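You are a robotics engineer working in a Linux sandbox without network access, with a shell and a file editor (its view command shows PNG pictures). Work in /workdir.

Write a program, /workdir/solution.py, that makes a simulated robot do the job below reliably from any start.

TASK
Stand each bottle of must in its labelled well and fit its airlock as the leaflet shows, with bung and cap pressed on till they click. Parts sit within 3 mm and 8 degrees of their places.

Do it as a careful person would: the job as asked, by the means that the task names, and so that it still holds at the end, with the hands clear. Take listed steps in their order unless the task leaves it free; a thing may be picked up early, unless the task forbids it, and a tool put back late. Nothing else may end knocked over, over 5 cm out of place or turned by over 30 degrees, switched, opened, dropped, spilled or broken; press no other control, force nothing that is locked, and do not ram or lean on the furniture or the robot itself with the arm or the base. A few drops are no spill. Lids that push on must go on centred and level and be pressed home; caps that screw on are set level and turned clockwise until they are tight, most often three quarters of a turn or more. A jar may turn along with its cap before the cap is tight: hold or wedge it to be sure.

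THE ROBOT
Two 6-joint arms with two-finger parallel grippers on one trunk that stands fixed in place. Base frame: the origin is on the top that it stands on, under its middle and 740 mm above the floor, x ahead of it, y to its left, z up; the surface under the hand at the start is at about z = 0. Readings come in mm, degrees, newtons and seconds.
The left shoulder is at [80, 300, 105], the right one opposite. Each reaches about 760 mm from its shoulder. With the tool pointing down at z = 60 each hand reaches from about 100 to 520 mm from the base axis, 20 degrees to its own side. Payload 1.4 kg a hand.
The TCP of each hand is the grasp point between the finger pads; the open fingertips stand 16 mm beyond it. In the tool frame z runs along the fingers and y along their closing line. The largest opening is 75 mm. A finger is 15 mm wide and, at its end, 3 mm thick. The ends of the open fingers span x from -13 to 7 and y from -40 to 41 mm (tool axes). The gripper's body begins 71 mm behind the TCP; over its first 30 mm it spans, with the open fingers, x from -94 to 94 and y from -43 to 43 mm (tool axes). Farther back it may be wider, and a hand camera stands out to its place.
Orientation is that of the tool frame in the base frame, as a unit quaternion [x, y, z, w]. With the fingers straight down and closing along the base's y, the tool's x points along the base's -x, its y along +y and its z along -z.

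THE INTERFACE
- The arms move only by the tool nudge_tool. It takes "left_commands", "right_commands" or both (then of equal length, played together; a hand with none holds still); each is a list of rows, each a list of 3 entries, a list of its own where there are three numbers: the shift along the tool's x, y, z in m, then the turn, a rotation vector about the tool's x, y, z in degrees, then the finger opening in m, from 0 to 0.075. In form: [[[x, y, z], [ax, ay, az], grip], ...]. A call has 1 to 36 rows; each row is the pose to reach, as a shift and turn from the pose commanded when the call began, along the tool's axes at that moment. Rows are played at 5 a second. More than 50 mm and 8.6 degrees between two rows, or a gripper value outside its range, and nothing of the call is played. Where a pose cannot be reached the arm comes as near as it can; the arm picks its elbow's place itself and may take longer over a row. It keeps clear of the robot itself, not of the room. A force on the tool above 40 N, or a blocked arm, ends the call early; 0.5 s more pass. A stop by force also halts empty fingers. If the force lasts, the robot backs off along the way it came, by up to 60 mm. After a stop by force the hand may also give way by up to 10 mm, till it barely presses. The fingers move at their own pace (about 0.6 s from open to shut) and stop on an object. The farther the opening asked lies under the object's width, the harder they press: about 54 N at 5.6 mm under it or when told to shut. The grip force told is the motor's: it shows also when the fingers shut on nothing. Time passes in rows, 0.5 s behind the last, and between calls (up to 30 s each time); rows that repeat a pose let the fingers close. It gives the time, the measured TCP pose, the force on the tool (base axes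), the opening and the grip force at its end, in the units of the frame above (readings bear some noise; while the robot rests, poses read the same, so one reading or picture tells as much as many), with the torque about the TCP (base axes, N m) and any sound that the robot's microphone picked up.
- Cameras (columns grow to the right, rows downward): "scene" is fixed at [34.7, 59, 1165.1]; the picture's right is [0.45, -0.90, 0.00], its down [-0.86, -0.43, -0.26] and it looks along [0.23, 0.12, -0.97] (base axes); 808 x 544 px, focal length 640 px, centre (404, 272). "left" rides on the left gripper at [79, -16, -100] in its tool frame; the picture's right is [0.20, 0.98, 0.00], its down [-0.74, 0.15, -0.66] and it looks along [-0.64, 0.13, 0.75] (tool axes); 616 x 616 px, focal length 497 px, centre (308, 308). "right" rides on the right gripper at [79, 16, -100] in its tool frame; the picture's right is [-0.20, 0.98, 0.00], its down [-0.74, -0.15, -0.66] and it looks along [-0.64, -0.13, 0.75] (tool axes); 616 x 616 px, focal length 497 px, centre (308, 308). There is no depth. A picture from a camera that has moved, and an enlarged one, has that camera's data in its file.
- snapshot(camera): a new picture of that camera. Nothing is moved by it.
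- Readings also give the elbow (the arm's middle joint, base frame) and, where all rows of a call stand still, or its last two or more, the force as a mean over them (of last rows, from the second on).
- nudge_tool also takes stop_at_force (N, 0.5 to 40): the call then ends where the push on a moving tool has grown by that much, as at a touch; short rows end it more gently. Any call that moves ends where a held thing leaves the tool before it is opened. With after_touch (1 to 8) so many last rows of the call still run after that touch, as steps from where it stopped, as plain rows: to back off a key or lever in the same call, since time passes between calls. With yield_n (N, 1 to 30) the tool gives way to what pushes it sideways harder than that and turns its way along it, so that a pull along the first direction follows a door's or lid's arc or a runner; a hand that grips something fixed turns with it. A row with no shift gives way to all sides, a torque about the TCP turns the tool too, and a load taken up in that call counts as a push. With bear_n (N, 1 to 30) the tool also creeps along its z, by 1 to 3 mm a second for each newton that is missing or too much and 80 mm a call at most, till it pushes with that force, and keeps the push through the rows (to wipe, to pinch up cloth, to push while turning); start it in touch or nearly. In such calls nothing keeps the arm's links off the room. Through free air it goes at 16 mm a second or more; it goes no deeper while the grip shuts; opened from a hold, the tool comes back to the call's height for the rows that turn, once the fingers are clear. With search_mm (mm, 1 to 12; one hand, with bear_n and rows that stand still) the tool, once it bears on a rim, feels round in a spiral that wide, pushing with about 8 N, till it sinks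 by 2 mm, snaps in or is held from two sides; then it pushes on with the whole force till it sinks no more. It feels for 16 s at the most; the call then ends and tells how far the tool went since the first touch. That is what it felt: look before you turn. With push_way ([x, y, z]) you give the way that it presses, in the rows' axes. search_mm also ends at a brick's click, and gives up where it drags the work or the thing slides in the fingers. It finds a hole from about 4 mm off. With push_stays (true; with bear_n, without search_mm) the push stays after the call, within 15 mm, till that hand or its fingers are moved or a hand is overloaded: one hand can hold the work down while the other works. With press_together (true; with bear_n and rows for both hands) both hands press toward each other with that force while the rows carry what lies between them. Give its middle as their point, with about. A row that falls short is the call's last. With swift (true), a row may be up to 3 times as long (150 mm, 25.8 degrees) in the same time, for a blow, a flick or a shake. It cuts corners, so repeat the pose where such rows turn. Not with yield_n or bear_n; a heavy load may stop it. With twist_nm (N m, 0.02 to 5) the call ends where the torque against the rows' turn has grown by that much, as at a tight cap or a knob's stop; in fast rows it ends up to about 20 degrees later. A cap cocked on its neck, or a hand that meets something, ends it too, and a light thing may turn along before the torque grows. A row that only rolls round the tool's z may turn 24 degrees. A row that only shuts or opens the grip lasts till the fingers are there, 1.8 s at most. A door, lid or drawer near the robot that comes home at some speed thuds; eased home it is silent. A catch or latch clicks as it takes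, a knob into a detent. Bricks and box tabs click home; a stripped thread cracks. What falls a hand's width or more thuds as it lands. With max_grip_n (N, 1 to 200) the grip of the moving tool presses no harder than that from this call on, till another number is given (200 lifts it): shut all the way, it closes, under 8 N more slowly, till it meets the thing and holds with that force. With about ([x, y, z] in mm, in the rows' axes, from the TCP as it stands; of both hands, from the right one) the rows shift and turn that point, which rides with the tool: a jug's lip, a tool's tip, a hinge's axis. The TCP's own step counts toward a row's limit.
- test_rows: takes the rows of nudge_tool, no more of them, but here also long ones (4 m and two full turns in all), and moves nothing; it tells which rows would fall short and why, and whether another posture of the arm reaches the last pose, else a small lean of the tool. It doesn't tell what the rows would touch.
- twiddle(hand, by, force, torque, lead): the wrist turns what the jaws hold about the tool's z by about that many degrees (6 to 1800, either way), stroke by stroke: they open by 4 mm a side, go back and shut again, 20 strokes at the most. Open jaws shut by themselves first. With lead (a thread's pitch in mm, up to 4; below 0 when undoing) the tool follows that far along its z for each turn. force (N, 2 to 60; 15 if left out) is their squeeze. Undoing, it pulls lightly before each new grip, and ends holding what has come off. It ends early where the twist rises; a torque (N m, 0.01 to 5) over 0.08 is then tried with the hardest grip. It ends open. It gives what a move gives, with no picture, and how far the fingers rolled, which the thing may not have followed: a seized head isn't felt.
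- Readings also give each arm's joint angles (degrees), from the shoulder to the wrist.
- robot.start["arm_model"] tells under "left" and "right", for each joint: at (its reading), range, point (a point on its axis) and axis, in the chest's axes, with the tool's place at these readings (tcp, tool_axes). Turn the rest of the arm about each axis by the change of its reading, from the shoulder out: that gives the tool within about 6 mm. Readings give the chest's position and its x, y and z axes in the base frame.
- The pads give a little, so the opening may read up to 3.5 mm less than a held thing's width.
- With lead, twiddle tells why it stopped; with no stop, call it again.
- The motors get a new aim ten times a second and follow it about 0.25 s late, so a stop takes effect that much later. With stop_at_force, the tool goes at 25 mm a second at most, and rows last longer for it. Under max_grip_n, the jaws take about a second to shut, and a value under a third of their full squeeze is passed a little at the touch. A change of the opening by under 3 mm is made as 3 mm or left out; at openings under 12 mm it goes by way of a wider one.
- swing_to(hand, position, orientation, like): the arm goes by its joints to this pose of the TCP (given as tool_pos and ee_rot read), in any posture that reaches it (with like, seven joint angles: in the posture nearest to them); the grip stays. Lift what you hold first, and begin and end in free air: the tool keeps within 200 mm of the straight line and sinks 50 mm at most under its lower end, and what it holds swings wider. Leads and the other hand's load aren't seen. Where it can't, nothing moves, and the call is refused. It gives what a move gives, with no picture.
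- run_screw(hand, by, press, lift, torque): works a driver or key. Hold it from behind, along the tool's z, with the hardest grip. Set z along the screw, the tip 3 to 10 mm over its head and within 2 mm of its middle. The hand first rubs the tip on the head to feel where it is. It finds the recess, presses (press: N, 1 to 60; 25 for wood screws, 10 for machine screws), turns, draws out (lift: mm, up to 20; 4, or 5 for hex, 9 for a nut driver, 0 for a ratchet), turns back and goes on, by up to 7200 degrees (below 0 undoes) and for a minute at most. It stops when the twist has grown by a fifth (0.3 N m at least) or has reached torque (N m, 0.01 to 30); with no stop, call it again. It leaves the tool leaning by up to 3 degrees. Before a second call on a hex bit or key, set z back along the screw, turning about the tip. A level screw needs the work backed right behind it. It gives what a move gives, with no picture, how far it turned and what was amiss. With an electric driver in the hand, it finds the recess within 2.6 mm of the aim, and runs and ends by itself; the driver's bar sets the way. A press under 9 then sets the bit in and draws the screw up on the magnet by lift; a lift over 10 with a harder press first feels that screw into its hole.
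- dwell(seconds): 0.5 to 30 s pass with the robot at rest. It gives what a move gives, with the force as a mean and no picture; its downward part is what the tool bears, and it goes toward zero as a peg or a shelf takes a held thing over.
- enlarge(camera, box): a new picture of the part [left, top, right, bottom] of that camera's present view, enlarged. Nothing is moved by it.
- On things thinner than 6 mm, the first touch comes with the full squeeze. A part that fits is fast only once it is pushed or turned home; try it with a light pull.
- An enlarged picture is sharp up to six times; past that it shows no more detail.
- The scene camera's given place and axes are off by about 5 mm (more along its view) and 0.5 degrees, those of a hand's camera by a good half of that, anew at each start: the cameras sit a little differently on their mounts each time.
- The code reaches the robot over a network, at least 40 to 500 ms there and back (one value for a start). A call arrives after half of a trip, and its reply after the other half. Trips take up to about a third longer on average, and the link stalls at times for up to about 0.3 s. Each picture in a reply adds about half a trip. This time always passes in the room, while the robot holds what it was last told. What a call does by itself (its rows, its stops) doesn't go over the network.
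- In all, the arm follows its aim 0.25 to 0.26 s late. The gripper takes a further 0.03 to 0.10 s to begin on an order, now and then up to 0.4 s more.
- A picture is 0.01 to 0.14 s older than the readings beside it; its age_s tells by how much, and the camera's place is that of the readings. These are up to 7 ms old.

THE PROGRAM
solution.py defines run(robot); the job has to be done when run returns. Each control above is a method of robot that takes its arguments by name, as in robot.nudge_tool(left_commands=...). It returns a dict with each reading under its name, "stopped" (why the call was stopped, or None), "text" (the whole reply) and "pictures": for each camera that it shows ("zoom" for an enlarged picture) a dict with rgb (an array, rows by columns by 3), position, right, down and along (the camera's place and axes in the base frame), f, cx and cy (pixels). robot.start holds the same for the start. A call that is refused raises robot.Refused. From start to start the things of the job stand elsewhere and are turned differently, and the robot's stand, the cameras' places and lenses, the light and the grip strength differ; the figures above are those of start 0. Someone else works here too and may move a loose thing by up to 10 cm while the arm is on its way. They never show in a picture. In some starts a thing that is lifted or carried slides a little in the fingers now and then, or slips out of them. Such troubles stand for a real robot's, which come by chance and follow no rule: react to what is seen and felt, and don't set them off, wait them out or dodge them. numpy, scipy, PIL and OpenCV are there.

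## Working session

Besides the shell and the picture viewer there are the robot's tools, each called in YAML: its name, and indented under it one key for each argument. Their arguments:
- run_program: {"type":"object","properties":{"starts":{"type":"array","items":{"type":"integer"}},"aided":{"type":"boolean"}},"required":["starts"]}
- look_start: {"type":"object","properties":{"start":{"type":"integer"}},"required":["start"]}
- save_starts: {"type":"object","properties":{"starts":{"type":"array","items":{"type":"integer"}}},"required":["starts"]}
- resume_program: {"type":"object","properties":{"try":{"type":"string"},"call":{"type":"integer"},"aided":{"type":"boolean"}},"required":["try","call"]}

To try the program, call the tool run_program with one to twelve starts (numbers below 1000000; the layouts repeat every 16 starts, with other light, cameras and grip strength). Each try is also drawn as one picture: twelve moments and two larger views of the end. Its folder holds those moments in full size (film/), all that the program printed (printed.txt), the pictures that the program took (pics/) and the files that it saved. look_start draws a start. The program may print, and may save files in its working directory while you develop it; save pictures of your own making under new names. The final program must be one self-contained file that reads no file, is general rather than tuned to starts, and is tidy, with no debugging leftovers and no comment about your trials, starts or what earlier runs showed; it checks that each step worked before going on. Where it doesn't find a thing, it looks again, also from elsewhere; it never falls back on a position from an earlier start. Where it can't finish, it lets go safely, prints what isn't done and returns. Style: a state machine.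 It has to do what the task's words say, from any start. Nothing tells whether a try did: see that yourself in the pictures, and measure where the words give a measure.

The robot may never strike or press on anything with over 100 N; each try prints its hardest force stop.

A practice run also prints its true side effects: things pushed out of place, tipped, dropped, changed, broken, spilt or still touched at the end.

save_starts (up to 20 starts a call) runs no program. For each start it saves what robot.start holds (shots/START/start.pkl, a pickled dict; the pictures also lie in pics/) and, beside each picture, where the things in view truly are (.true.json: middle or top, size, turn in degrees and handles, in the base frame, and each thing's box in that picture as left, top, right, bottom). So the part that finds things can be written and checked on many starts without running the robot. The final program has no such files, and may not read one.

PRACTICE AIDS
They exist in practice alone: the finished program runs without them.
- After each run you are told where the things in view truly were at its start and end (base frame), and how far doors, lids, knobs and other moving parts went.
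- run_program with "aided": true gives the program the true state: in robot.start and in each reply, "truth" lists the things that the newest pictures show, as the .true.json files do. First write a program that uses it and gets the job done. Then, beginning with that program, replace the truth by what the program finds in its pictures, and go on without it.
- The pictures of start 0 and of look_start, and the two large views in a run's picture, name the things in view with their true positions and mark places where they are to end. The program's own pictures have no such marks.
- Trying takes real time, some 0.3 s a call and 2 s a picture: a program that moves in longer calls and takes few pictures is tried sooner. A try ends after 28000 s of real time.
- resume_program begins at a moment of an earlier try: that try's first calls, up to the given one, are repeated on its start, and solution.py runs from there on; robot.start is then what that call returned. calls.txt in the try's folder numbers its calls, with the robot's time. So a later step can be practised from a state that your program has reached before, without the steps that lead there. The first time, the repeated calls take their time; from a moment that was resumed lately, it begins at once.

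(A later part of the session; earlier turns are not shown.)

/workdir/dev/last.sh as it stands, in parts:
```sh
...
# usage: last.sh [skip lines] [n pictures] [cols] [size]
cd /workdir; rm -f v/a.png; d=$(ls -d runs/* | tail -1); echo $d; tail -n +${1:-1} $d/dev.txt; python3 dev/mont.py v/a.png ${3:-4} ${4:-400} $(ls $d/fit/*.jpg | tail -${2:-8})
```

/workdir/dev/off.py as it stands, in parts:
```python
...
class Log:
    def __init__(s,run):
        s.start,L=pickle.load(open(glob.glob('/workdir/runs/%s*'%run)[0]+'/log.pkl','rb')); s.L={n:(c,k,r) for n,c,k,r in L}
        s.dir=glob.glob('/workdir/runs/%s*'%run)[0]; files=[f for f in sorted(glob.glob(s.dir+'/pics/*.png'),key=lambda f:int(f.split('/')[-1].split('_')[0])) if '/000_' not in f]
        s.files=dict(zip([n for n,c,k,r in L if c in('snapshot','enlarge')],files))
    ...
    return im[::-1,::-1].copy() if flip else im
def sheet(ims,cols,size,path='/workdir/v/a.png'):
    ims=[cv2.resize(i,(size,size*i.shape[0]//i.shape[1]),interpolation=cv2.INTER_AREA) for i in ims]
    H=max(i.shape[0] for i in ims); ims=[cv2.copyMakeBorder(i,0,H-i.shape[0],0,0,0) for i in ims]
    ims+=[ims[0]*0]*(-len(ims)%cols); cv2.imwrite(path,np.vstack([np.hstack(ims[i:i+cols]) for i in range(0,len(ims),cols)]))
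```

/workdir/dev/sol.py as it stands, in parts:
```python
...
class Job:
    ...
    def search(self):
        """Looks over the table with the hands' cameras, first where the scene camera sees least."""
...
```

run_program:
  starts: [32,33,34,35,36,37,38,39]

```text
start 32: the program ran to its end; ended at 2524 s after 1036 calls; force stops 0; side effects: none; picture: runs/022_start32/film.png
truly, at the start (base frame, mm): bottle holder middle [294.0, 241.0, 19.0], turned 76.0 degrees; plum must bottle middle [368.0, -8.0, 71.0], turned -62.0 degrees; airlock cup middle [169.0, -84.0, 32.0], turned 111.0 degrees; airlock bell middle [215.0, 55.0, 17.0], turned 24.0 degrees; grape must bottle middle [486.0, 436.0, 71.0], turned 124.0 degrees; airlock cup middle [323.0, -251.0, 32.0], turned 118.0 degrees; airlock bell middle [392.0, -212.0, 17.0], turned 153.0 degrees; quince must bottle middle [308.0, 494.0, 71.0], turned -150.0 degrees; airlock cup middle [540.0, -229.0, 17.0], turned -141.0 degrees; airlock bell middle [524.0, -177.0, 17.0], turned 77.0 degrees; rubber bung middle [470.0, 218.0, 14.0], turned 75.0 degrees; airlock cap middle [261.0, -76.0, 12.0], turned -95.0 degrees; rubber bung middle [408.0, 464.0, 14.0], turned -148.0 degrees; airlock cap middle [263.0, -421.0, 12.0], turned 29.0 degrees; airlock holder middle [451.0, -237.0, 15.0], turned -92.0 degrees; leaflet middle [669.0, 233.0, 133.0], turned -94.0 degrees
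truly, at the end (base frame, mm): bottle holder middle [294.0, 240.0, 19.0], turned 76.0 degrees; plum must bottle middle [247.0, -39.0, 30.0], turned -59.0 degrees; airlock cup middle [115.0, -34.0, 17.0], turned 47.0 degrees; airlock bell middle [215.0, 55.0, 17.0], turned 24.0 degrees; grape must bottle middle [293.0, 239.0, 81.0], turned 94.0 degrees; airlock cup middle [323.0, -251.0, 32.0], turned 118.0 degrees; airlock bell middle [392.0, -212.0, 17.0], turned 153.0 degrees; quince must bottle middle [317.0, 331.0, 81.0], turned 138.0 degrees; airlock cup middle [540.0, -229.0, 17.0], turned -141.0 degrees; airlock bell middle [524.0, -177.0, 17.0], turned 77.0 degrees; rubber bung middle [470.0, 218.0, 14.0], turned 75.0 degrees; airlock cap middle [182.0, -108.0, 12.0], turned -67.0 degrees; airlock cap middle [599.0, -41.0, 12.0], turned -127.0 degrees; airlock cap middle [263.0, -421.0, 12.0], turned 29.0 degrees
Setback in fetch: the quince is not to be seen where it should be
Setback in carry: the holder below is not to be seen where it should be
Setback in carry: the holder below is not to be seen where it should be
Setback in carry: the holder below is not to be seen where it should be
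Setback in carry: the quince is not to be seen where it should be
Setback in carry: the holder below is not to be seen where it should be
Setback in carry: the holder below is not to be seen where it should be
Setback in insert: the quince is not to be seen where it should be
Setback in carry: the holder below is not to be seen where it should be
Setback in carry: the quince is not to be seen where it should be
Setback in insert: the quince is not to be seen where it should be
Setback in carry: the quince is not to be seen where it should be
Setback in carry: the quince is not to be seen where it should be
Setback in carry: the holder below is not to be seen where it should be
Not done: the plum must lacks: place in its well, bung, cup, bell, cap; the grape must lacks: bung, cup, bell, cap; the quince must lacks: bung, cup, bell, cap

start 33: the program ran to its end; ended at 2112 s after 1053 calls; force stops 0; side effects: none; picture: runs/022_start33/film.png
truly, at the start (base frame, mm): bottle holder middle [299.0, 87.0, 19.0], turned -93.0 degrees; plum must bottle middle [414.0, 304.0, 71.0], turned 143.0 degrees; airlock cup middle [505.0, -76.0, 32.0], turned -90.0 degrees; airlock bell middle [419.0, 96.0, 17.0], turned -128.0 degrees; grape must bottle middle [282.0, 395.0, 71.0], turned 95.0 degrees; airlock cup middle [115.0, -55.0, 32.0], turned -158.0 degrees; airlock bell middle [192.0, -140.0, 17.0], turned 176.0 degrees; quince must bottle middle [496.0, -1.0, 71.0], turned -112.0 degrees; airlock cup middle [344.0, -215.0, 32.0], turned -52.0 degrees; airlock bell middle [535.0, -265.0, 17.0], turned 41.0 degrees; rubber bung middle [619.0, 239.0, 14.0], turned 113.0 degrees; airlock cap middle [358.0, -460.0, 12.0], turned 32.0 degrees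; rubber bung middle [187.0, 185.0, 14.0], turned -158.0 degrees; airlock cap middle [406.0, -106.0, 12.0], turned 30.0 degrees; airlock cap middle [290.0, -308.0, 12.0], turned -162.0 degrees; airlock holder middle [440.0, -270.0, 15.0], turned -90.0 degrees
truly, at the end (base frame, mm): bottle holder middle [299.0, 87.0, 19.0], turned -93.0 degrees; plum must bottle middle [303.0, 183.0, 81.0], turned 116.0 degrees; airlock cup middle [298.0, 85.0, 176.0], turned -51.0 degrees; airlock bell middle [296.0, -7.0, 196.0], turned -147.0 degrees; grape must bottle middle [298.0, 86.0, 81.0], turned 37.0 degrees; quince must bottle middle [295.0, -8.0, 81.0], turned -126.0 degrees; airlock cup middle [295.0, -8.0, 177.0], turned -51.0 degrees; airlock bell middle [299.0, 86.0, 195.0], turned 94.0 degrees; rubber bung middle [295.0, -8.0, 151.0], turned 107.0 degrees; airlock cap middle [298.0, 85.0, 204.0], turned 122.0 degrees; rubber bung middle [303.0, 183.0, 150.0], turned -96.0 degrees; airlock cap middle [303.0, 183.0, 204.0], turned 88.0 degrees; rubber bung middle [298.0, 86.0, 150.0], turned 84.0 degrees; airlock cap middle [295.0, -8.0, 205.0], turned -84.0 degrees
Setback in carry: the quince is not to be seen where it should be
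Setback in carry: the holder below is not to be seen where it should be
Setback in carry: the holder below is not to be seen where it should be
Setback in fetch: the bung is not to be seen where it should be
Setback in press: the left arm was stopped: stopped in row 4 (left hand): the arm was blocked; the commanded pose is now the measured one
Setback in press: the left arm was stopped: stopped in row 4 (left hand): the arm was blocked; the commanded pose is now the measured one
Setback in press: the left arm was stopped: stopped in row 4 (left hand): the arm was blocked; the commanded pose is now the measured one
Setback in press: the left arm was stopped: stopped in row 4 (left hand): the arm was blocked; the commanded pose is now the measured one
Setback in fetch: the cup is not to be seen where it should be
Setback in carry: the bung below is not to be seen where it should be
Not done: the bung of the quince must is not quite home

start 34: the program ran to its end; ended at 566 s after 259 calls; force stops 0; side effects: none; picture: runs/022_start34/film.png
truly, at the start (base frame, mm): bottle holder middle [282.0, 137.0, 19.0], turned -85.0 degrees; plum must bottle middle [409.0, 84.0, 71.0], turned -105.0 degrees; airlock cup middle [501.0, -98.0, 40.0], turned -100.0 degrees; airlock bell middle [388.0, 196.0, 17.0], turned -169.0 degrees; grape must bottle middle [505.0, 281.0, 71.0], turned 120.0 degrees; airlock cup middle [425.0, -279.0, 32.0], turned -21.0 degrees; airlock bell middle [199.0, -212.0, 17.0], turned -9.0 degrees; quince must bottle middle [280.0, 513.0, 71.0], turned -130.0 degrees; airlock cup middle [128.0, -182.0, 32.0], turned -85.0 degrees; airlock bell middle [370.0, -92.0, 17.0], turned 77.0 degrees; rubber bung middle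 [110.0, 136.0, 14.0], turned 142.0 degrees; airlock cap middle [226.0, -56.0, 12.0], turned -53.0 degrees; rubber bung middle [303.0, 363.0, 14.0], turned 87.0 degrees; airlock cap middle [394.0, -383.0, 12.0], turned 117.0 degrees; rubber bung middle [408.0, 284.0, 14.0], turned -107.0 degrees; airlock cap middle [216.0, -345.0, 12.0], turned -65.0 degrees
truly, at the end (base frame, mm): bottle holder middle [282.0, 137.0, 19.0], turned -85.0 degrees; plum must bottle middle [409.0, 84.0, 71.0], turned -105.0 degrees; airlock cup middle [501.0, -98.0, 40.0], turned -100.0 degrees; airlock bell middle [388.0, 196.0, 17.0], turned -169.0 degrees; grape must bottle middle [335.0, -204.0, 71.0], turned 63.0 degrees; airlock cup middle [425.0, -279.0, 32.0], turned -21.0 degrees; airlock bell middle [199.0, -212.0, 17.0], turned -9.0 degrees; quince must bottle middle [507.0, 164.0, 71.0], turned 171.0 degrees; airlock cup middle [128.0, -182.0, 32.0], turned -85.0 degrees; airlock bell middle [370.0, -92.0, 17.0], turned 77.0 degrees; rubber bung middle [110.0, 136.0, 14.0], turned 142.0 degrees; airlock cap middle [226.0, -56.0, 12.0], turned -53.0 degrees; rubber bung middle [303.0, 363.0, 14.0], turned 87.0 degrees; airlock cap middle [394.0, -383.0, 12.0], turned 117.0 degrees; rubber bung middle [408.0, 284.0, 14.0], turned -107.0 degrees; airlock cap middle [216.0, -345.0, 12.0], turned -65.0 degrees
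Setback in carry: the quince is not to be seen where it should be
Setback in carry: the holder below is not to be seen where it should be
Setback in carry: the holder below is not to be seen where it should be
Setback in carry: the holder below is not to be seen where it should be
Setback in carry: the grape is not to be seen where it should be
Setback in carry: the grape is not to be seen where it should be
Setback in carry: the holder below is not to be seen where it should be
Setback in carry: the holder below is not to be seen where it should be
Setback in carry: the grape is not to be seen where it should be
Setback in finish: the right arm was stopped: stopped in row 6 (right hand): the arm was blocked; the commanded pose is now the measured one
Not done: the plum must lacks: place in its well, bung, cup, bell, cap; the grape must lacks: place in its well, bung, cup, bell, cap; the quince must lacks: place in its well, bung, cup, bell, cap

start 35: the program did not end by itself; ended at 345 s after 128 calls; force stops 0; side effects: none; picture: runs/022_start35/film.png
truly, at the start (base frame, mm): bottle holder middle [210.0, -116.0, 19.0], turned -176.0 degrees; plum must bottle middle [419.0, 28.0, 71.0], turned 172.0 degrees; airlock cup middle [307.0, -572.0, 32.0], turned -57.0 degrees; airlock bell middle [294.0, -285.0, 17.0], turned -17.0 degrees; grape must bottle middle [108.0, 68.0, 71.0], turned -48.0 degrees; airlock cup middle [397.0, -226.0, 32.0], turned 5.0 degrees; airlock bell middle [489.0, -302.0, 17.0], turned 69.0 degrees; quince must bottle middle [439.0, -107.0, 71.0], turned 8.0 degrees; airlock cup middle [135.0, -582.0, 32.0], turned 118.0 degrees; airlock bell middle [334.0, -413.0, 17.0], turned 142.0 degrees;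 rubber bung middle [163.0, -264.0, 14.0], turned -72.0 degrees; airlock cap middle [336.0, -225.0, 12.0], turned -70.0 degrees; rubber bung middle [518.0, 245.0, 14.0], turned -54.0 degrees; airlock cap middle [323.0, -714.0, 12.0], turned 101.0 degrees; rubber bung middle [445.0, 163.0, 14.0], turned 65.0 degrees; airlock cap middle [311.0, -352.0, 12.0], turned 93.0 degrees
truly, at the end (base frame, mm): bottle holder middle [210.0, -116.0, 19.0], turned -176.0 degrees; plum must bottle middle [419.0, 28.0, 71.0], turned 172.0 degrees; airlock cup middle [307.0, -572.0, 32.0], turned -57.0 degrees; airlock bell middle [294.0, -285.0, 17.0], turned -17.0 degrees; grape must bottle middle [108.0, 68.0, 71.0], turned -48.0 degrees; airlock cup middle [397.0, -226.0, 32.0], turned 5.0 degrees; airlock bell middle [489.0, -302.0, 17.0], turned 69.0 degrees; quince must bottle middle [439.0, -107.0, 71.0], turned 8.0 degrees; airlock cup middle [135.0, -582.0, 32.0], turned 118.0 degrees; airlock bell middle [334.0, -413.0, 17.0], turned 142.0 degrees; rubber bung middle [163.0, -264.0, 14.0], turned -72.0 degrees; airlock cap middle [336.0, -225.0, 12.0], turned -70.0 degrees; airlock cap middle [323.0, -714.0, 12.0], turned 101.0 degrees; rubber bung middle [445.0, 163.0, 14.0], turned 65.0 degrees; airlock cap middle [311.0, -352.0, 12.0], turned 93.0 degrees

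start 36: the program ran to its end; ended at 1825 s after 860 calls; force stops 0; side effects: none; picture: runs/022_start36/film.png
truly, at the start (base frame, mm): bottle holder middle [297.0, -27.0, 19.0], turned -107.0 degrees; plum must bottle middle [232.0, 211.0, 71.0], turned 97.0 degrees; airlock bell middle [152.0, -125.0, 17.0], turned -94.0 degrees; grape must bottle middle [323.0, 240.0, 71.0], turned 80.0 degrees; airlock cup middle [466.0, -218.0, 32.0], turned 42.0 degrees; airlock bell middle [358.0, -307.0, 17.0], turned 6.0 degrees; quince must bottle middle [438.0, 397.0, 71.0], turned 154.0 degrees; airlock cup middle [173.0, -527.0, 32.0], turned 143.0 degrees; airlock bell middle [193.0, -404.0, 17.0], turned 116.0 degrees; rubber bung middle [474.0, 60.0, 14.0], turned -102.0 degrees; airlock cap middle [330.0, -514.0, 12.0], turned -140.0 degrees; rubber bung middle [286.0, 425.0, 14.0], turned 39.0 degrees; airlock cap middle [271.0, -375.0, 12.0], turned 176.0 degrees; rubber bung middle [528.0, 205.0, 14.0], turned -176.0 degrees; airlock cap middle [407.0, -527.0, 12.0], turned 30.0 degrees; airlock holder middle [440.0, -370.0, 15.0], turned -90.0 degrees
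truly, at the end (base frame, mm): bottle holder middle [298.0, -27.0, 19.0], turned -107.0 degrees; plum must bottle middle [230.0, -213.0, 71.0], turned 51.0 degrees; airlock cup middle [269.0, -119.0, 176.0], turned 68.0 degrees; airlock bell middle [152.0, -125.0, 17.0], turned -94.0 degrees; grape must bottle middle [298.0, -28.0, 81.0], turned 40.0 degrees; airlock cup middle [298.0, -29.0, 176.0], turned 70.0 degrees; airlock bell middle [358.0, -307.0, 17.0], turned 6.0 degrees; quince must bottle middle [269.0, -119.0, 81.0], turned 95.0 degrees; airlock cup middle [173.0, -527.0, 32.0], turned 143.0 degrees; airlock bell middle [193.0, -404.0, 17.0], turned 116.0 degrees; rubber bung middle [230.0, -213.0, 140.0], turned -138.0 degrees; airlock cap middle [330.0, -514.0, 12.0], turned -140.0 degrees; rubber bung middle [298.0, -28.0, 150.0], turned -43.0 degrees; airlock cap middle [271.0, -375.0, 12.0], turned 176.0 degrees; rubber bung middle [269.0, -119.0, 150.0], turned 132.0 degrees; airlock cap middle [407.0, -527.0, 12.0], turned 30.0 degrees
Setback in verify: the plum is not to be seen where it should be
Setback in fetch: the plum is not to be seen where it should be
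Setback in carry: the holder below is not to be seen where it should be
Setback in carry: the holder below is not to be seen where it should be
Setback in carry: the holder below is not to be seen where it should be
Setback in carry: the holder below is not to be seen where it should be
Setback in fetch: the quince is not to be seen where it should be
Setback in carry: the holder below is not to be seen where it should be
Setback in fetch: the cup is not to be seen where it should be
Setback in fetch: the cup is not to be seen where it should be
Not done: the plum must lacks: cup, bell, cap; the grape must lacks: bell, cap; the quince must lacks: bell, cap; the bottle of the plum must is not quite home

start 37: the program ran to its end; ended at 127 s after 67 calls; force stops 0; side effects: none; picture: runs/022_start37/film.png
truly, at the start (base frame, mm): bottle holder middle [256.0, -52.0, 19.0], turned -20.0 degrees; plum must bottle middle [207.0, 289.0, 71.0], turned 127.0 degrees; airlock cup middle [236.0, -277.0, 32.0], turned 98.0 degrees; airlock bell middle [276.0, -183.0, 17.0], turned -92.0 degrees; grape must bottle middle [443.0, 400.0, 71.0], turned -159.0 degrees; airlock cup middle [208.0, -399.0, 32.0], turned -6.0 degrees; airlock bell middle [544.0, -444.0, 17.0], turned -109.0 degrees; quince must bottle middle [197.0, 110.0, 71.0], turned 112.0 degrees; airlock cup middle [150.0, -275.0, 32.0], turned 118.0 degrees; airlock bell middle [318.0, -234.0, 17.0], turned -7.0 degrees; rubber bung middle [403.0, 198.0, 14.0], turned 34.0 degrees; airlock cap middle [286.0, -535.0, 12.0], turned -93.0 degrees; rubber bung middle [317.0, 132.0, 14.0], turned -2.0 degrees; airlock cap middle [305.0, -453.0, 12.0], turned 156.0 degrees; rubber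 bung middle [400.0, 125.0, 14.0], turned -81.0 degrees; airlock cap middle [351.0, -357.0, 12.0], turned 36.0 degrees
truly, at the end (base frame, mm): bottle holder middle [256.0, -52.0, 19.0], turned -20.0 degrees; plum must bottle middle [207.0, 289.0, 71.0], turned 127.0 degrees; airlock cup middle [236.0, -277.0, 32.0], turned 98.0 degrees; airlock bell middle [276.0, -183.0, 17.0], turned -92.0 degrees; grape must bottle middle [443.0, 400.0, 71.0], turned -159.0 degrees; airlock bell middle [544.0, -444.0, 17.0], turned -109.0 degrees; quince must bottle middle [197.0, 110.0, 71.0], turned 112.0 degrees; airlock cup middle [150.0, -275.0, 32.0], turned 118.0 degrees; airlock bell middle [318.0, -234.0, 17.0], turned -7.0 degrees; rubber bung middle [403.0, 198.0, 14.0], turned 34.0 degrees; airlock cap middle [286.0, -535.0, 12.0], turned -93.0 degrees; rubber bung middle [317.0, 132.0, 14.0], turned -2.0 degrees; airlock cap middle [305.0, -453.0, 12.0], turned 156.0 degrees; rubber bung middle [400.0, 125.0, 14.0], turned -81.0 degrees; airlock cap middle [351.0, -357.0, 12.0], turned 36.0 degrees
 measured one
Setback in back_off: the right arm was stopped: stopped in row 2 (right hand): the arm was blocked; the commanded pose is now the measured one
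Setback in back_off: the right arm was stopped: stopped in row 2 (right hand): the arm was blocked; the commanded pose is now the measured one
Setback in back_off: the right arm was stopped: stopped in row 2 (right hand): the arm was blocked; the commanded pose is now the measured one
Setback in back_off: the right arm was stopped: stopped in row 2 (right hand): the arm was blocked; the commanded pose is now the measured one
Setback in back_off: the right arm was stopped: stopped in row 2 (right hand): the arm was blocked; the commanded pose is now the measured one
Setback in back_off: the right arm was stopped: stopped in row 2 (right hand): the arm was blocked; the commanded pose is now the measured one
Setback in back_off: the right arm was stopped: stopped in row 2 (right hand): the arm was blocked; the commanded pose is now the measured one
Setback in back_off: the right arm was stopped: stopped in row 2 (right hand): the arm was blocked; the commanded pose is now the measured one
Setback in back_off: the right arm was stopped: stopped in row 2 (right hand): the arm was blocked; the commanded pose is now the measured one
Setback in back_off: the right arm was stopped: stopped in row 2 (right hand): the arm was blocked; the commanded pose is now the measured one
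Setback in back_off: the right arm was stopped: stopped in row 2 (right hand): the arm was blocked; the commanded pose is now the measured one
Setback in back_off: the right arm was stopped: stopped in row 2 (right hand): the arm was blocked; the commanded pose is now the measured one
Setback in back_off: the right arm was stopped: stopped in row 2 (right hand): the arm was blocked; the commanded pose is now the measured one
Setback in back_off: the right arm was stopped: stopped in row 2 (right hand): the arm was blocked; the commanded pose is now the measured one
Setback in back_off: the right arm was stopped: stopped in row 2 (right hand): the arm was blocked; the commanded pose is now the measured one
Setback in back_off: the right arm was stopped: stopped in row 2 (right hand): the arm was blocked; the commanded pose is now the measured one
Not done: the plum must lacks: place in its well, bung, cup, bell, cap; the grape must lacks: place in its well, bung, cup, bell, cap; the quince must lacks: place in its well, bung, cup, bell, cap

start 38: the program ran to its end; ended at 590 s after 253 calls; force stops 0; side effects: none; picture: runs/022_start38/film.png
truly, at the start (base frame, mm): bottle holder middle [349.0, 186.0, 19.0], turned -87.0 degrees; plum must bottle middle [232.0, 389.0, 71.0], turned 149.0 degrees; airlock cup middle [217.0, 171.0, 32.0], turned -61.0 degrees; airlock bell middle [451.0, -2.0, 17.0], turned 128.0 degrees; grape must bottle middle [316.0, 641.0, 71.0], turned -174.0 degrees; airlock bell middle [191.0, -50.0, 17.0], turned -1.0 degrees; quince must bottle middle [200.0, 290.0, 71.0], turned -89.0 degrees; airlock cup middle [355.0, -125.0, 40.0], turned 46.0 degrees; airlock bell middle [495.0, -268.0, 17.0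], turned 98.0 degrees; rubber bung middle [507.0, 647.0, 14.0], turned 67.0 degrees; rubber bung middle [469.0, 254.0, 14.0], turned 136.0 degrees; airlock cap middle [454.0, -169.0, 12.0], turned -105.0 degrees; rubber bung middle [92.0, 563.0, 14.0], turned -135.0 degrees; airlock cap middle [118.0, 5.0, 12.0], turned -103.0 degrees; airlock holder middle [357.0, -92.0, 15.0], turned -72.0 degrees; leaflet middle [653.0, 267.0, 133.0], turned -95.0 degrees
truly, at the end (base frame, mm): bottle holder middle [349.0, 186.0, 19.0], turned -87.0 degrees; plum must bottle middle [208.0, 53.0, 71.0], turned 55.0 degrees; airlock cup middle [217.0, 171.0, 32.0], turned -61.0 degrees; grape must bottle middle [301.0, -112.0, 74.0], turned 57.0 degrees; airlock bell middle [191.0, -50.0, 17.0], turned -1.0 degrees; quince must bottle middle [200.0, 290.0, 71.0], turned -89.0 degrees; airlock cup middle [429.0, -22.0, 17.0], turned 78.0 degrees; airlock bell middle [495.0, -268.0, 17.0], turned 98.0 degrees; rubber bung middle [507.0, 647.0, 14.0], turned 67.0 degrees; airlock cap middle [173.0, -281.0, 12.0], turned 92.0 degrees; rubber bung middle [469.0, 254.0, 14.0], turned 136.0 degrees; airlock cap middle [454.0, -169.0, 12.0], turned -105.0 degrees; rubber bung middle [92.0, 563.0, 14.0], turned -135.0 degrees; airlock cap middle [118.0, 5.0, 12.0], turned -103.0 degrees
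Setback in fetch: the plum is not to be seen where it should be
Setback in carry: the holder below is not to be seen where it should be
Setback in carry: the holder below is not to be seen where it should be
Setback in carry: the holder below is not to be seen where it should be
Setback in carry: the holder below is not to be seen where it should be
Setback in fetch: the grape is not to be seen where it should be
Setback in fetch: the grape is not to be seen where it should be
Setback in fetch: the quince is not to be seen where it should be
Setback in carry: the holder below is not to be seen where it should be
Setback in carry: the plum is not to be seen where it should be
Not done: the plum must lacks: place in its well, bung, cup, bell, cap; the grape must lacks: place in its well, bung, cup, bell, cap; the quince must lacks: place in its well, bung, cup, bell, cap

start 39: the program ran to its end; ended at 573 s after 291 calls; force stops 0; side effects: none; picture: runs/022_start39/film.png
truly, at the start (base frame, mm): bottle holder middle [374.0, 202.0, 19.0], turned -8.0 degrees; plum must bottle middle [230.0, 425.0, 71.0], turned 131.0 degrees; airlock cup middle [582.0, -117.0, 32.0], turned 20.0 degrees; airlock bell middle [571.0, 197.0, 17.0], turned 90.0 degrees; grape must bottle middle [137.0, 636.0, 71.0], turned 23.0 degrees; airlock cup middle [354.0, -31.0, 17.0], turned 80.0 degrees; airlock bell middle [265.0, -29.0, 17.0], turned 154.0 degrees; quince must bottle middle [510.0, 339.0, 71.0], turned -100.0 degrees; airlock cup middle [222.0, 54.0, 32.0], turned -100.0 degrees; airlock bell middle [509.0, -122.0, 17.0], turned 50.0 degrees; rubber bung middle [388.0, 313.0, 14.0], turned 131.0 degrees; airlock cap middle [525.0,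 23.0, 12.0], turned -98.0 degrees; rubber bung middle [217.0, 342.0, 14.0], turned -95.0 degrees; airlock cap middle [111.0, -123.0, 12.0], turned -124.0 degrees; rubber bung middle [202.0, 544.0, 14.0], turned 96.0 degrees; airlock cap middle [249.0, -204.0, 12.0], turned -85.0 degrees
truly, at the end (base frame, mm): bottle holder middle [374.0, 202.0, 19.0], turned -8.0 degrees; plum must bottle middle [131.0, 82.0, 71.0], turned 29.0 degrees; airlock cup middle [582.0, -117.0, 32.0], turned 20.0 degrees; airlock bell middle [593.0, 191.0, 17.0], turned 90.0 degrees; grape must bottle middle [291.0, -86.0, 71.0], turned -115.0 degrees; airlock cup middle [354.0, -31.0, 17.0], turned 80.0 degrees; airlock bell middle [265.0, -29.0, 17.0], turned 154.0 degrees; quince must bottle middle [510.0, 339.0, 71.0], turned -100.0 degrees; airlock cup middle [222.0, 54.0, 32.0], turned -100.0 degrees; airlock bell middle [509.0, -122.0, 17.0], turned 50.0 degrees; rubber bung middle [388.0, 313.0, 14.0], turned 131.0 degrees; airlock cap middle [525.0, 23.0, 12.0], turned -98.0 degrees; rubber bung middle [217.0, 342.0, 14.0], turned -95.0 degrees; airlock cap middle [111.0, -123.0, 12.0], turned -124.0 degrees; rubber bung middle [202.0, 544.0, 14.0], turned 96.0 degrees; airlock cap middle [249.0, -204.0, 12.0], turned -85.0 degrees
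Setback in insert: the plum has not gone in
Setback in carry: the holder below is not to be seen where it should be
Setback in carry: the holder below is not to be seen where it should be
Setback in carry: the holder below is not to be seen where it should be
Setback in carry: the holder below is not to be seen where it should be
Setback in carry: the holder below is not to be seen where it should be
Setback in carry: the holder below is not to be seen where it should be
Setback in carry: the holder below is not to be seen where it should be
Setback in insert: the plum has not gone in
Not done: the plum must lacks: place in its well, bung, cup, bell, cap; the grape must lacks: place in its well, bung, cup, bell, cap; the quince must lacks: place in its well, bung, cup, bell, cap
```

```bash
cd /workdir && cat > dev/sb.py <<'E'
# montage of the last fit picture before each setback: sb.py cols size pattern maxper run...
import sys,re,glob,os,cv2,numpy as np
cols,size,pat,most=int(sys.argv[1]),int(sys.argv[2]),sys.argv[3],int(sys.argv[4]); ims=[]
for run in sys.argv[5:]:
  for d in sorted(glob.glob('/workdir/runs/%s*'%run)):
    k=0
    for l in open(d+'/dev.txt'):
        if 'PRINT Setback' in l and re.search(pat,l):
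            n=int(l[1:l.index(']')]); f=d+'/fit/%04d.jpg'%n
            if os.path.exists(f) and k<most:
                k+=1; im=cv2.resize(cv2.imread(f),(size,size),interpolation=cv2.INTER_AREA)
                cv2.putText(im,'%s %d %s'%(d.split('start')[1],n,l.split('Setback in ')[1][:22]),(3,14),0,.45,(0,255,255),1,cv2.LINE_AA); ims.append(im)
ims+=[ims[0]*0]*(-len(ims)%cols); cv2.imwrite('/workdir/v/a.png',np.vstack([np.hstack(ims[i:i+cols]) for i in range(0,len(ims),cols)]))
E
python3 dev/sb.py 5 310 carry 3 022; tail -12 runs/022_start35/dev.txt | cut -c1-200; tail -5 runs/022_start35/printed.txt
```

```text
[89]   map + bell(293,-358)0.34 -  missing ['bell', 'holder']
[93]   map +  -  missing ['bell', 'holder']
[95]   map +  -  missing ['bell', 'holder']
[97]   map +  -  missing ['bell', 'holder']
[100]   map +  -  missing ['bell', 'holder']
[103]   map +  -  missing ['bell', 'holder']
[105]   map + bell(331,-422)0.76 -  missing ['holder']
[105] STATE choose t=296
[110]   map +  -  missing ['holder']
[110] STATE survey t=296
[116]   map +  - bell(293,-358) missing ['bell', 'holder']
[122]   map + plum(396,-26)0.39 grape(82,-2)0.30 - plum(386,-39) grape(76,-11) bell(331,-422) missing ['bell', 'holder']
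```

View /workdir/v/a.png

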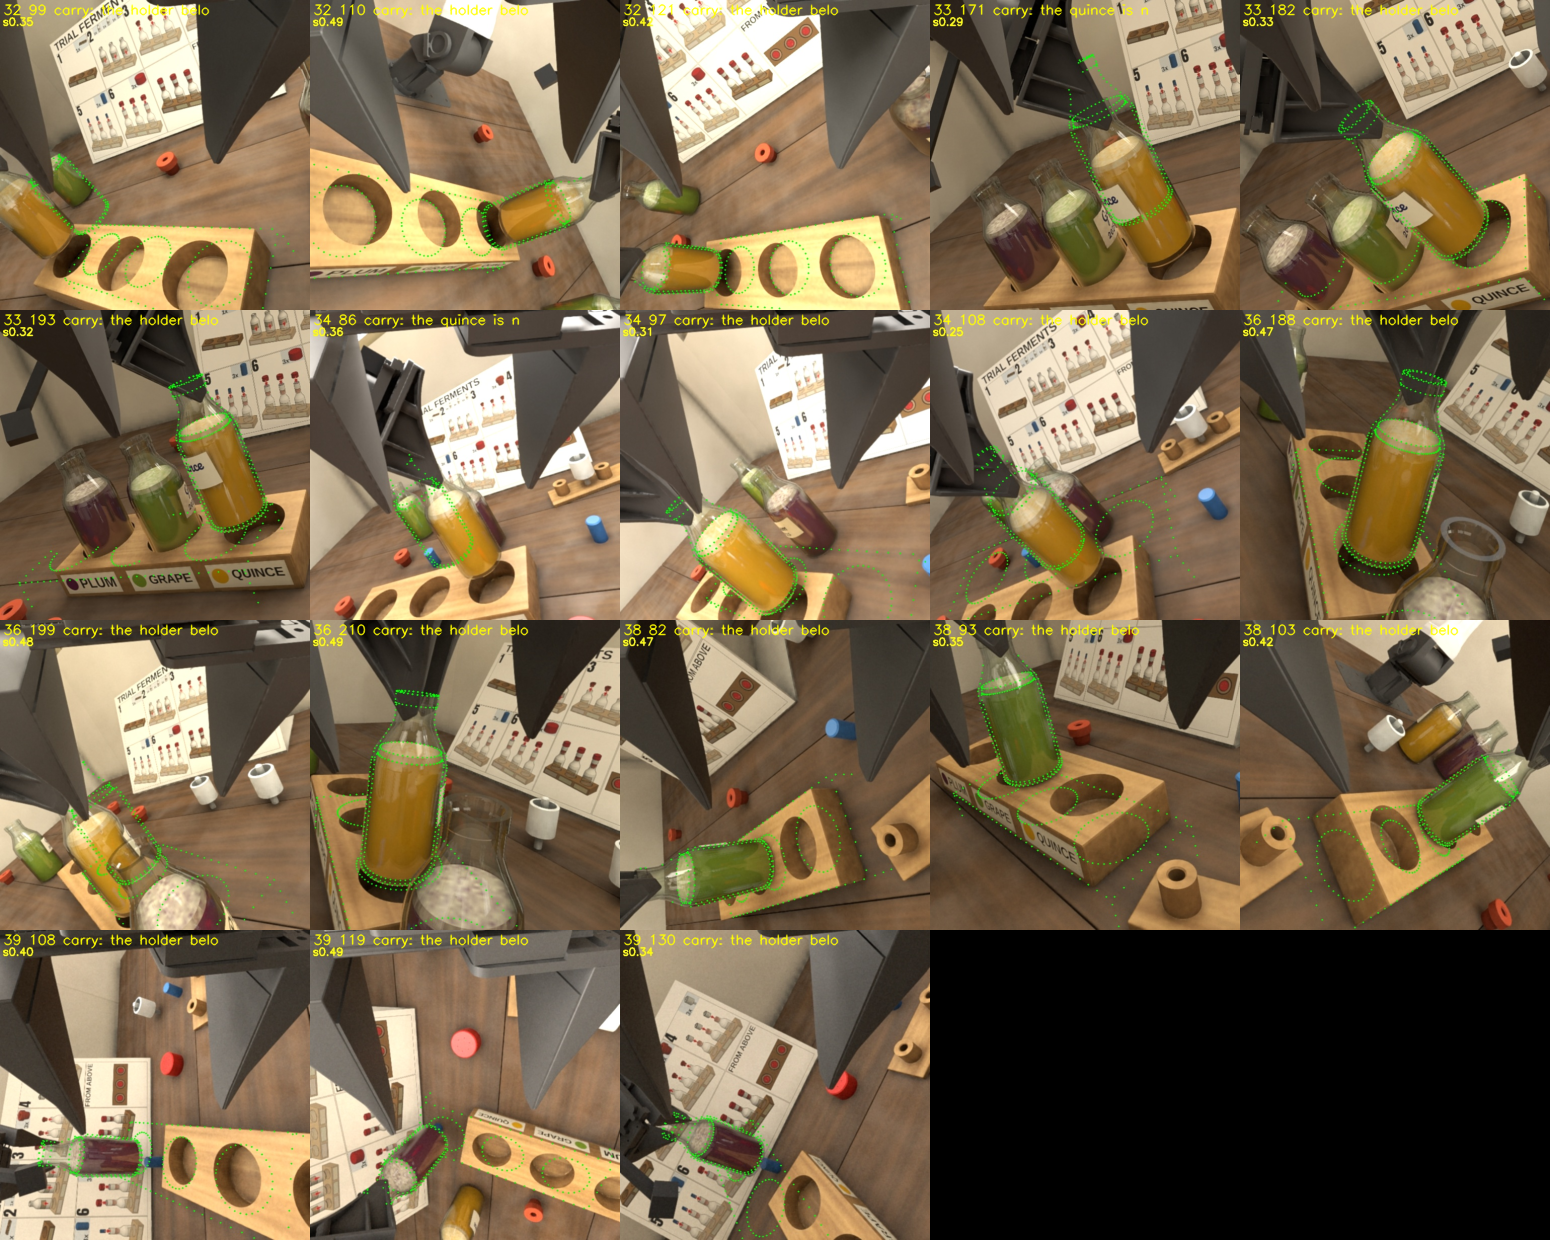

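```bash
cd /workdir && python3 dev/sb.py 5 310 'fetch|verify|insert' 4 022; for s in 32 33 34 35 36 37 38 39; do echo $s $(grep -o "holder([-0-9,]*)[0-9.]*" runs/022_start$s/dev.txt | head -8 | tr '\n' ' '); done; grep -n -B12 -m1 "Setback" runs/022_start37/dev.txt | cut -c1-220
```

```text
32 holder(295,231)0.88
33 holder(292,86)0.88
34 holder(274,101)0.35 holder(268,108)0.29 holder(274,101) holder(280,44)0.36 holder(268,108)
35
36 holder(273,-122)0.30
37 holder(261,-49)0.97
38 holder(351,185)0.97
39 holder(469,177)0.32
9-[26]   map + plum(202,281)0.52 - plum(209,288) cup(206,-467) missing ['cup', 'cap']
10-[26]   wells {}
11-[32]   map + rack(445,-256)0.31 cup(155,-271)0.55 -  missing ['cap']
12-[32]   wells {}
13-[38]   map + rack(445,-312)0.76 plum(198,284)0.52 cup(241,-273)0.68 - rack(445,-256) plum(200,275) cup(52,-381) missing ['cap']
14-[38]   wells {}
15-[38] STATE choose t=57
16-[43]   map +  -  missing ['cap']
17-[43]   wells {}
18-[43] STATE read_wells t=57
19-[46]     fit HOLDER s0.34 v0.96 at [272.4 -42.7  53.1] lean [ 0.3 -0.2] moved 19.7 0.3
20-[47]    text: stopped in row 35 (right hand): the arm was blocked; the commanded pose is now the measured one ['stops so far: 1', 'stopped in row 35 (right hand): the arm was blocked; the commanded pose is now the mea
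21:[47] PRINT Setback in read_wells: the right arm was stopped: stopped in row 35 (right hand): the arm was blocked; the commanded pose is now the measured one
```

View /workdir/v/a.png

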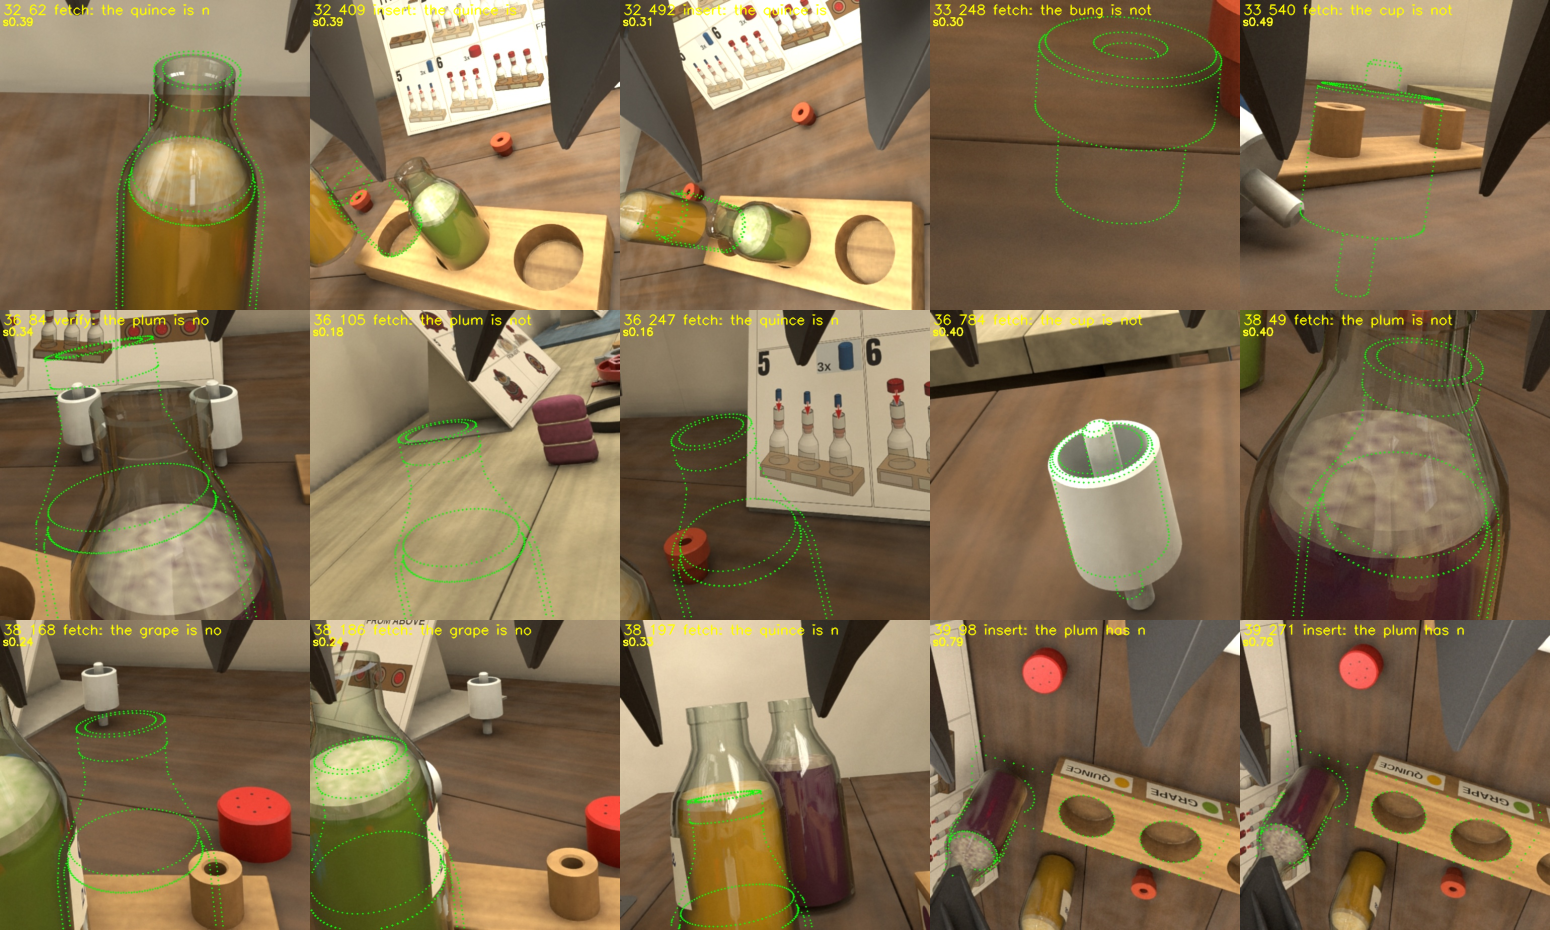

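```bash
cd /workdir && python3 - <<'E'
import cv2,glob,numpy as np
ims=[]
for s in (34,35,36,39):
    fs=sorted(glob.glob('runs/022_start%d/map/*.jpg'%s))
    for f in (fs[0],fs[2]):
        ims.append(cv2.resize(cv2.imread(f),(760,512),interpolation=cv2.INTER_AREA))
cv2.imwrite('v/a.png',np.vstack([np.hstack(ims[i:i+2]) for i in range(0,8,2)]))
E
```

```text
(no output)
```

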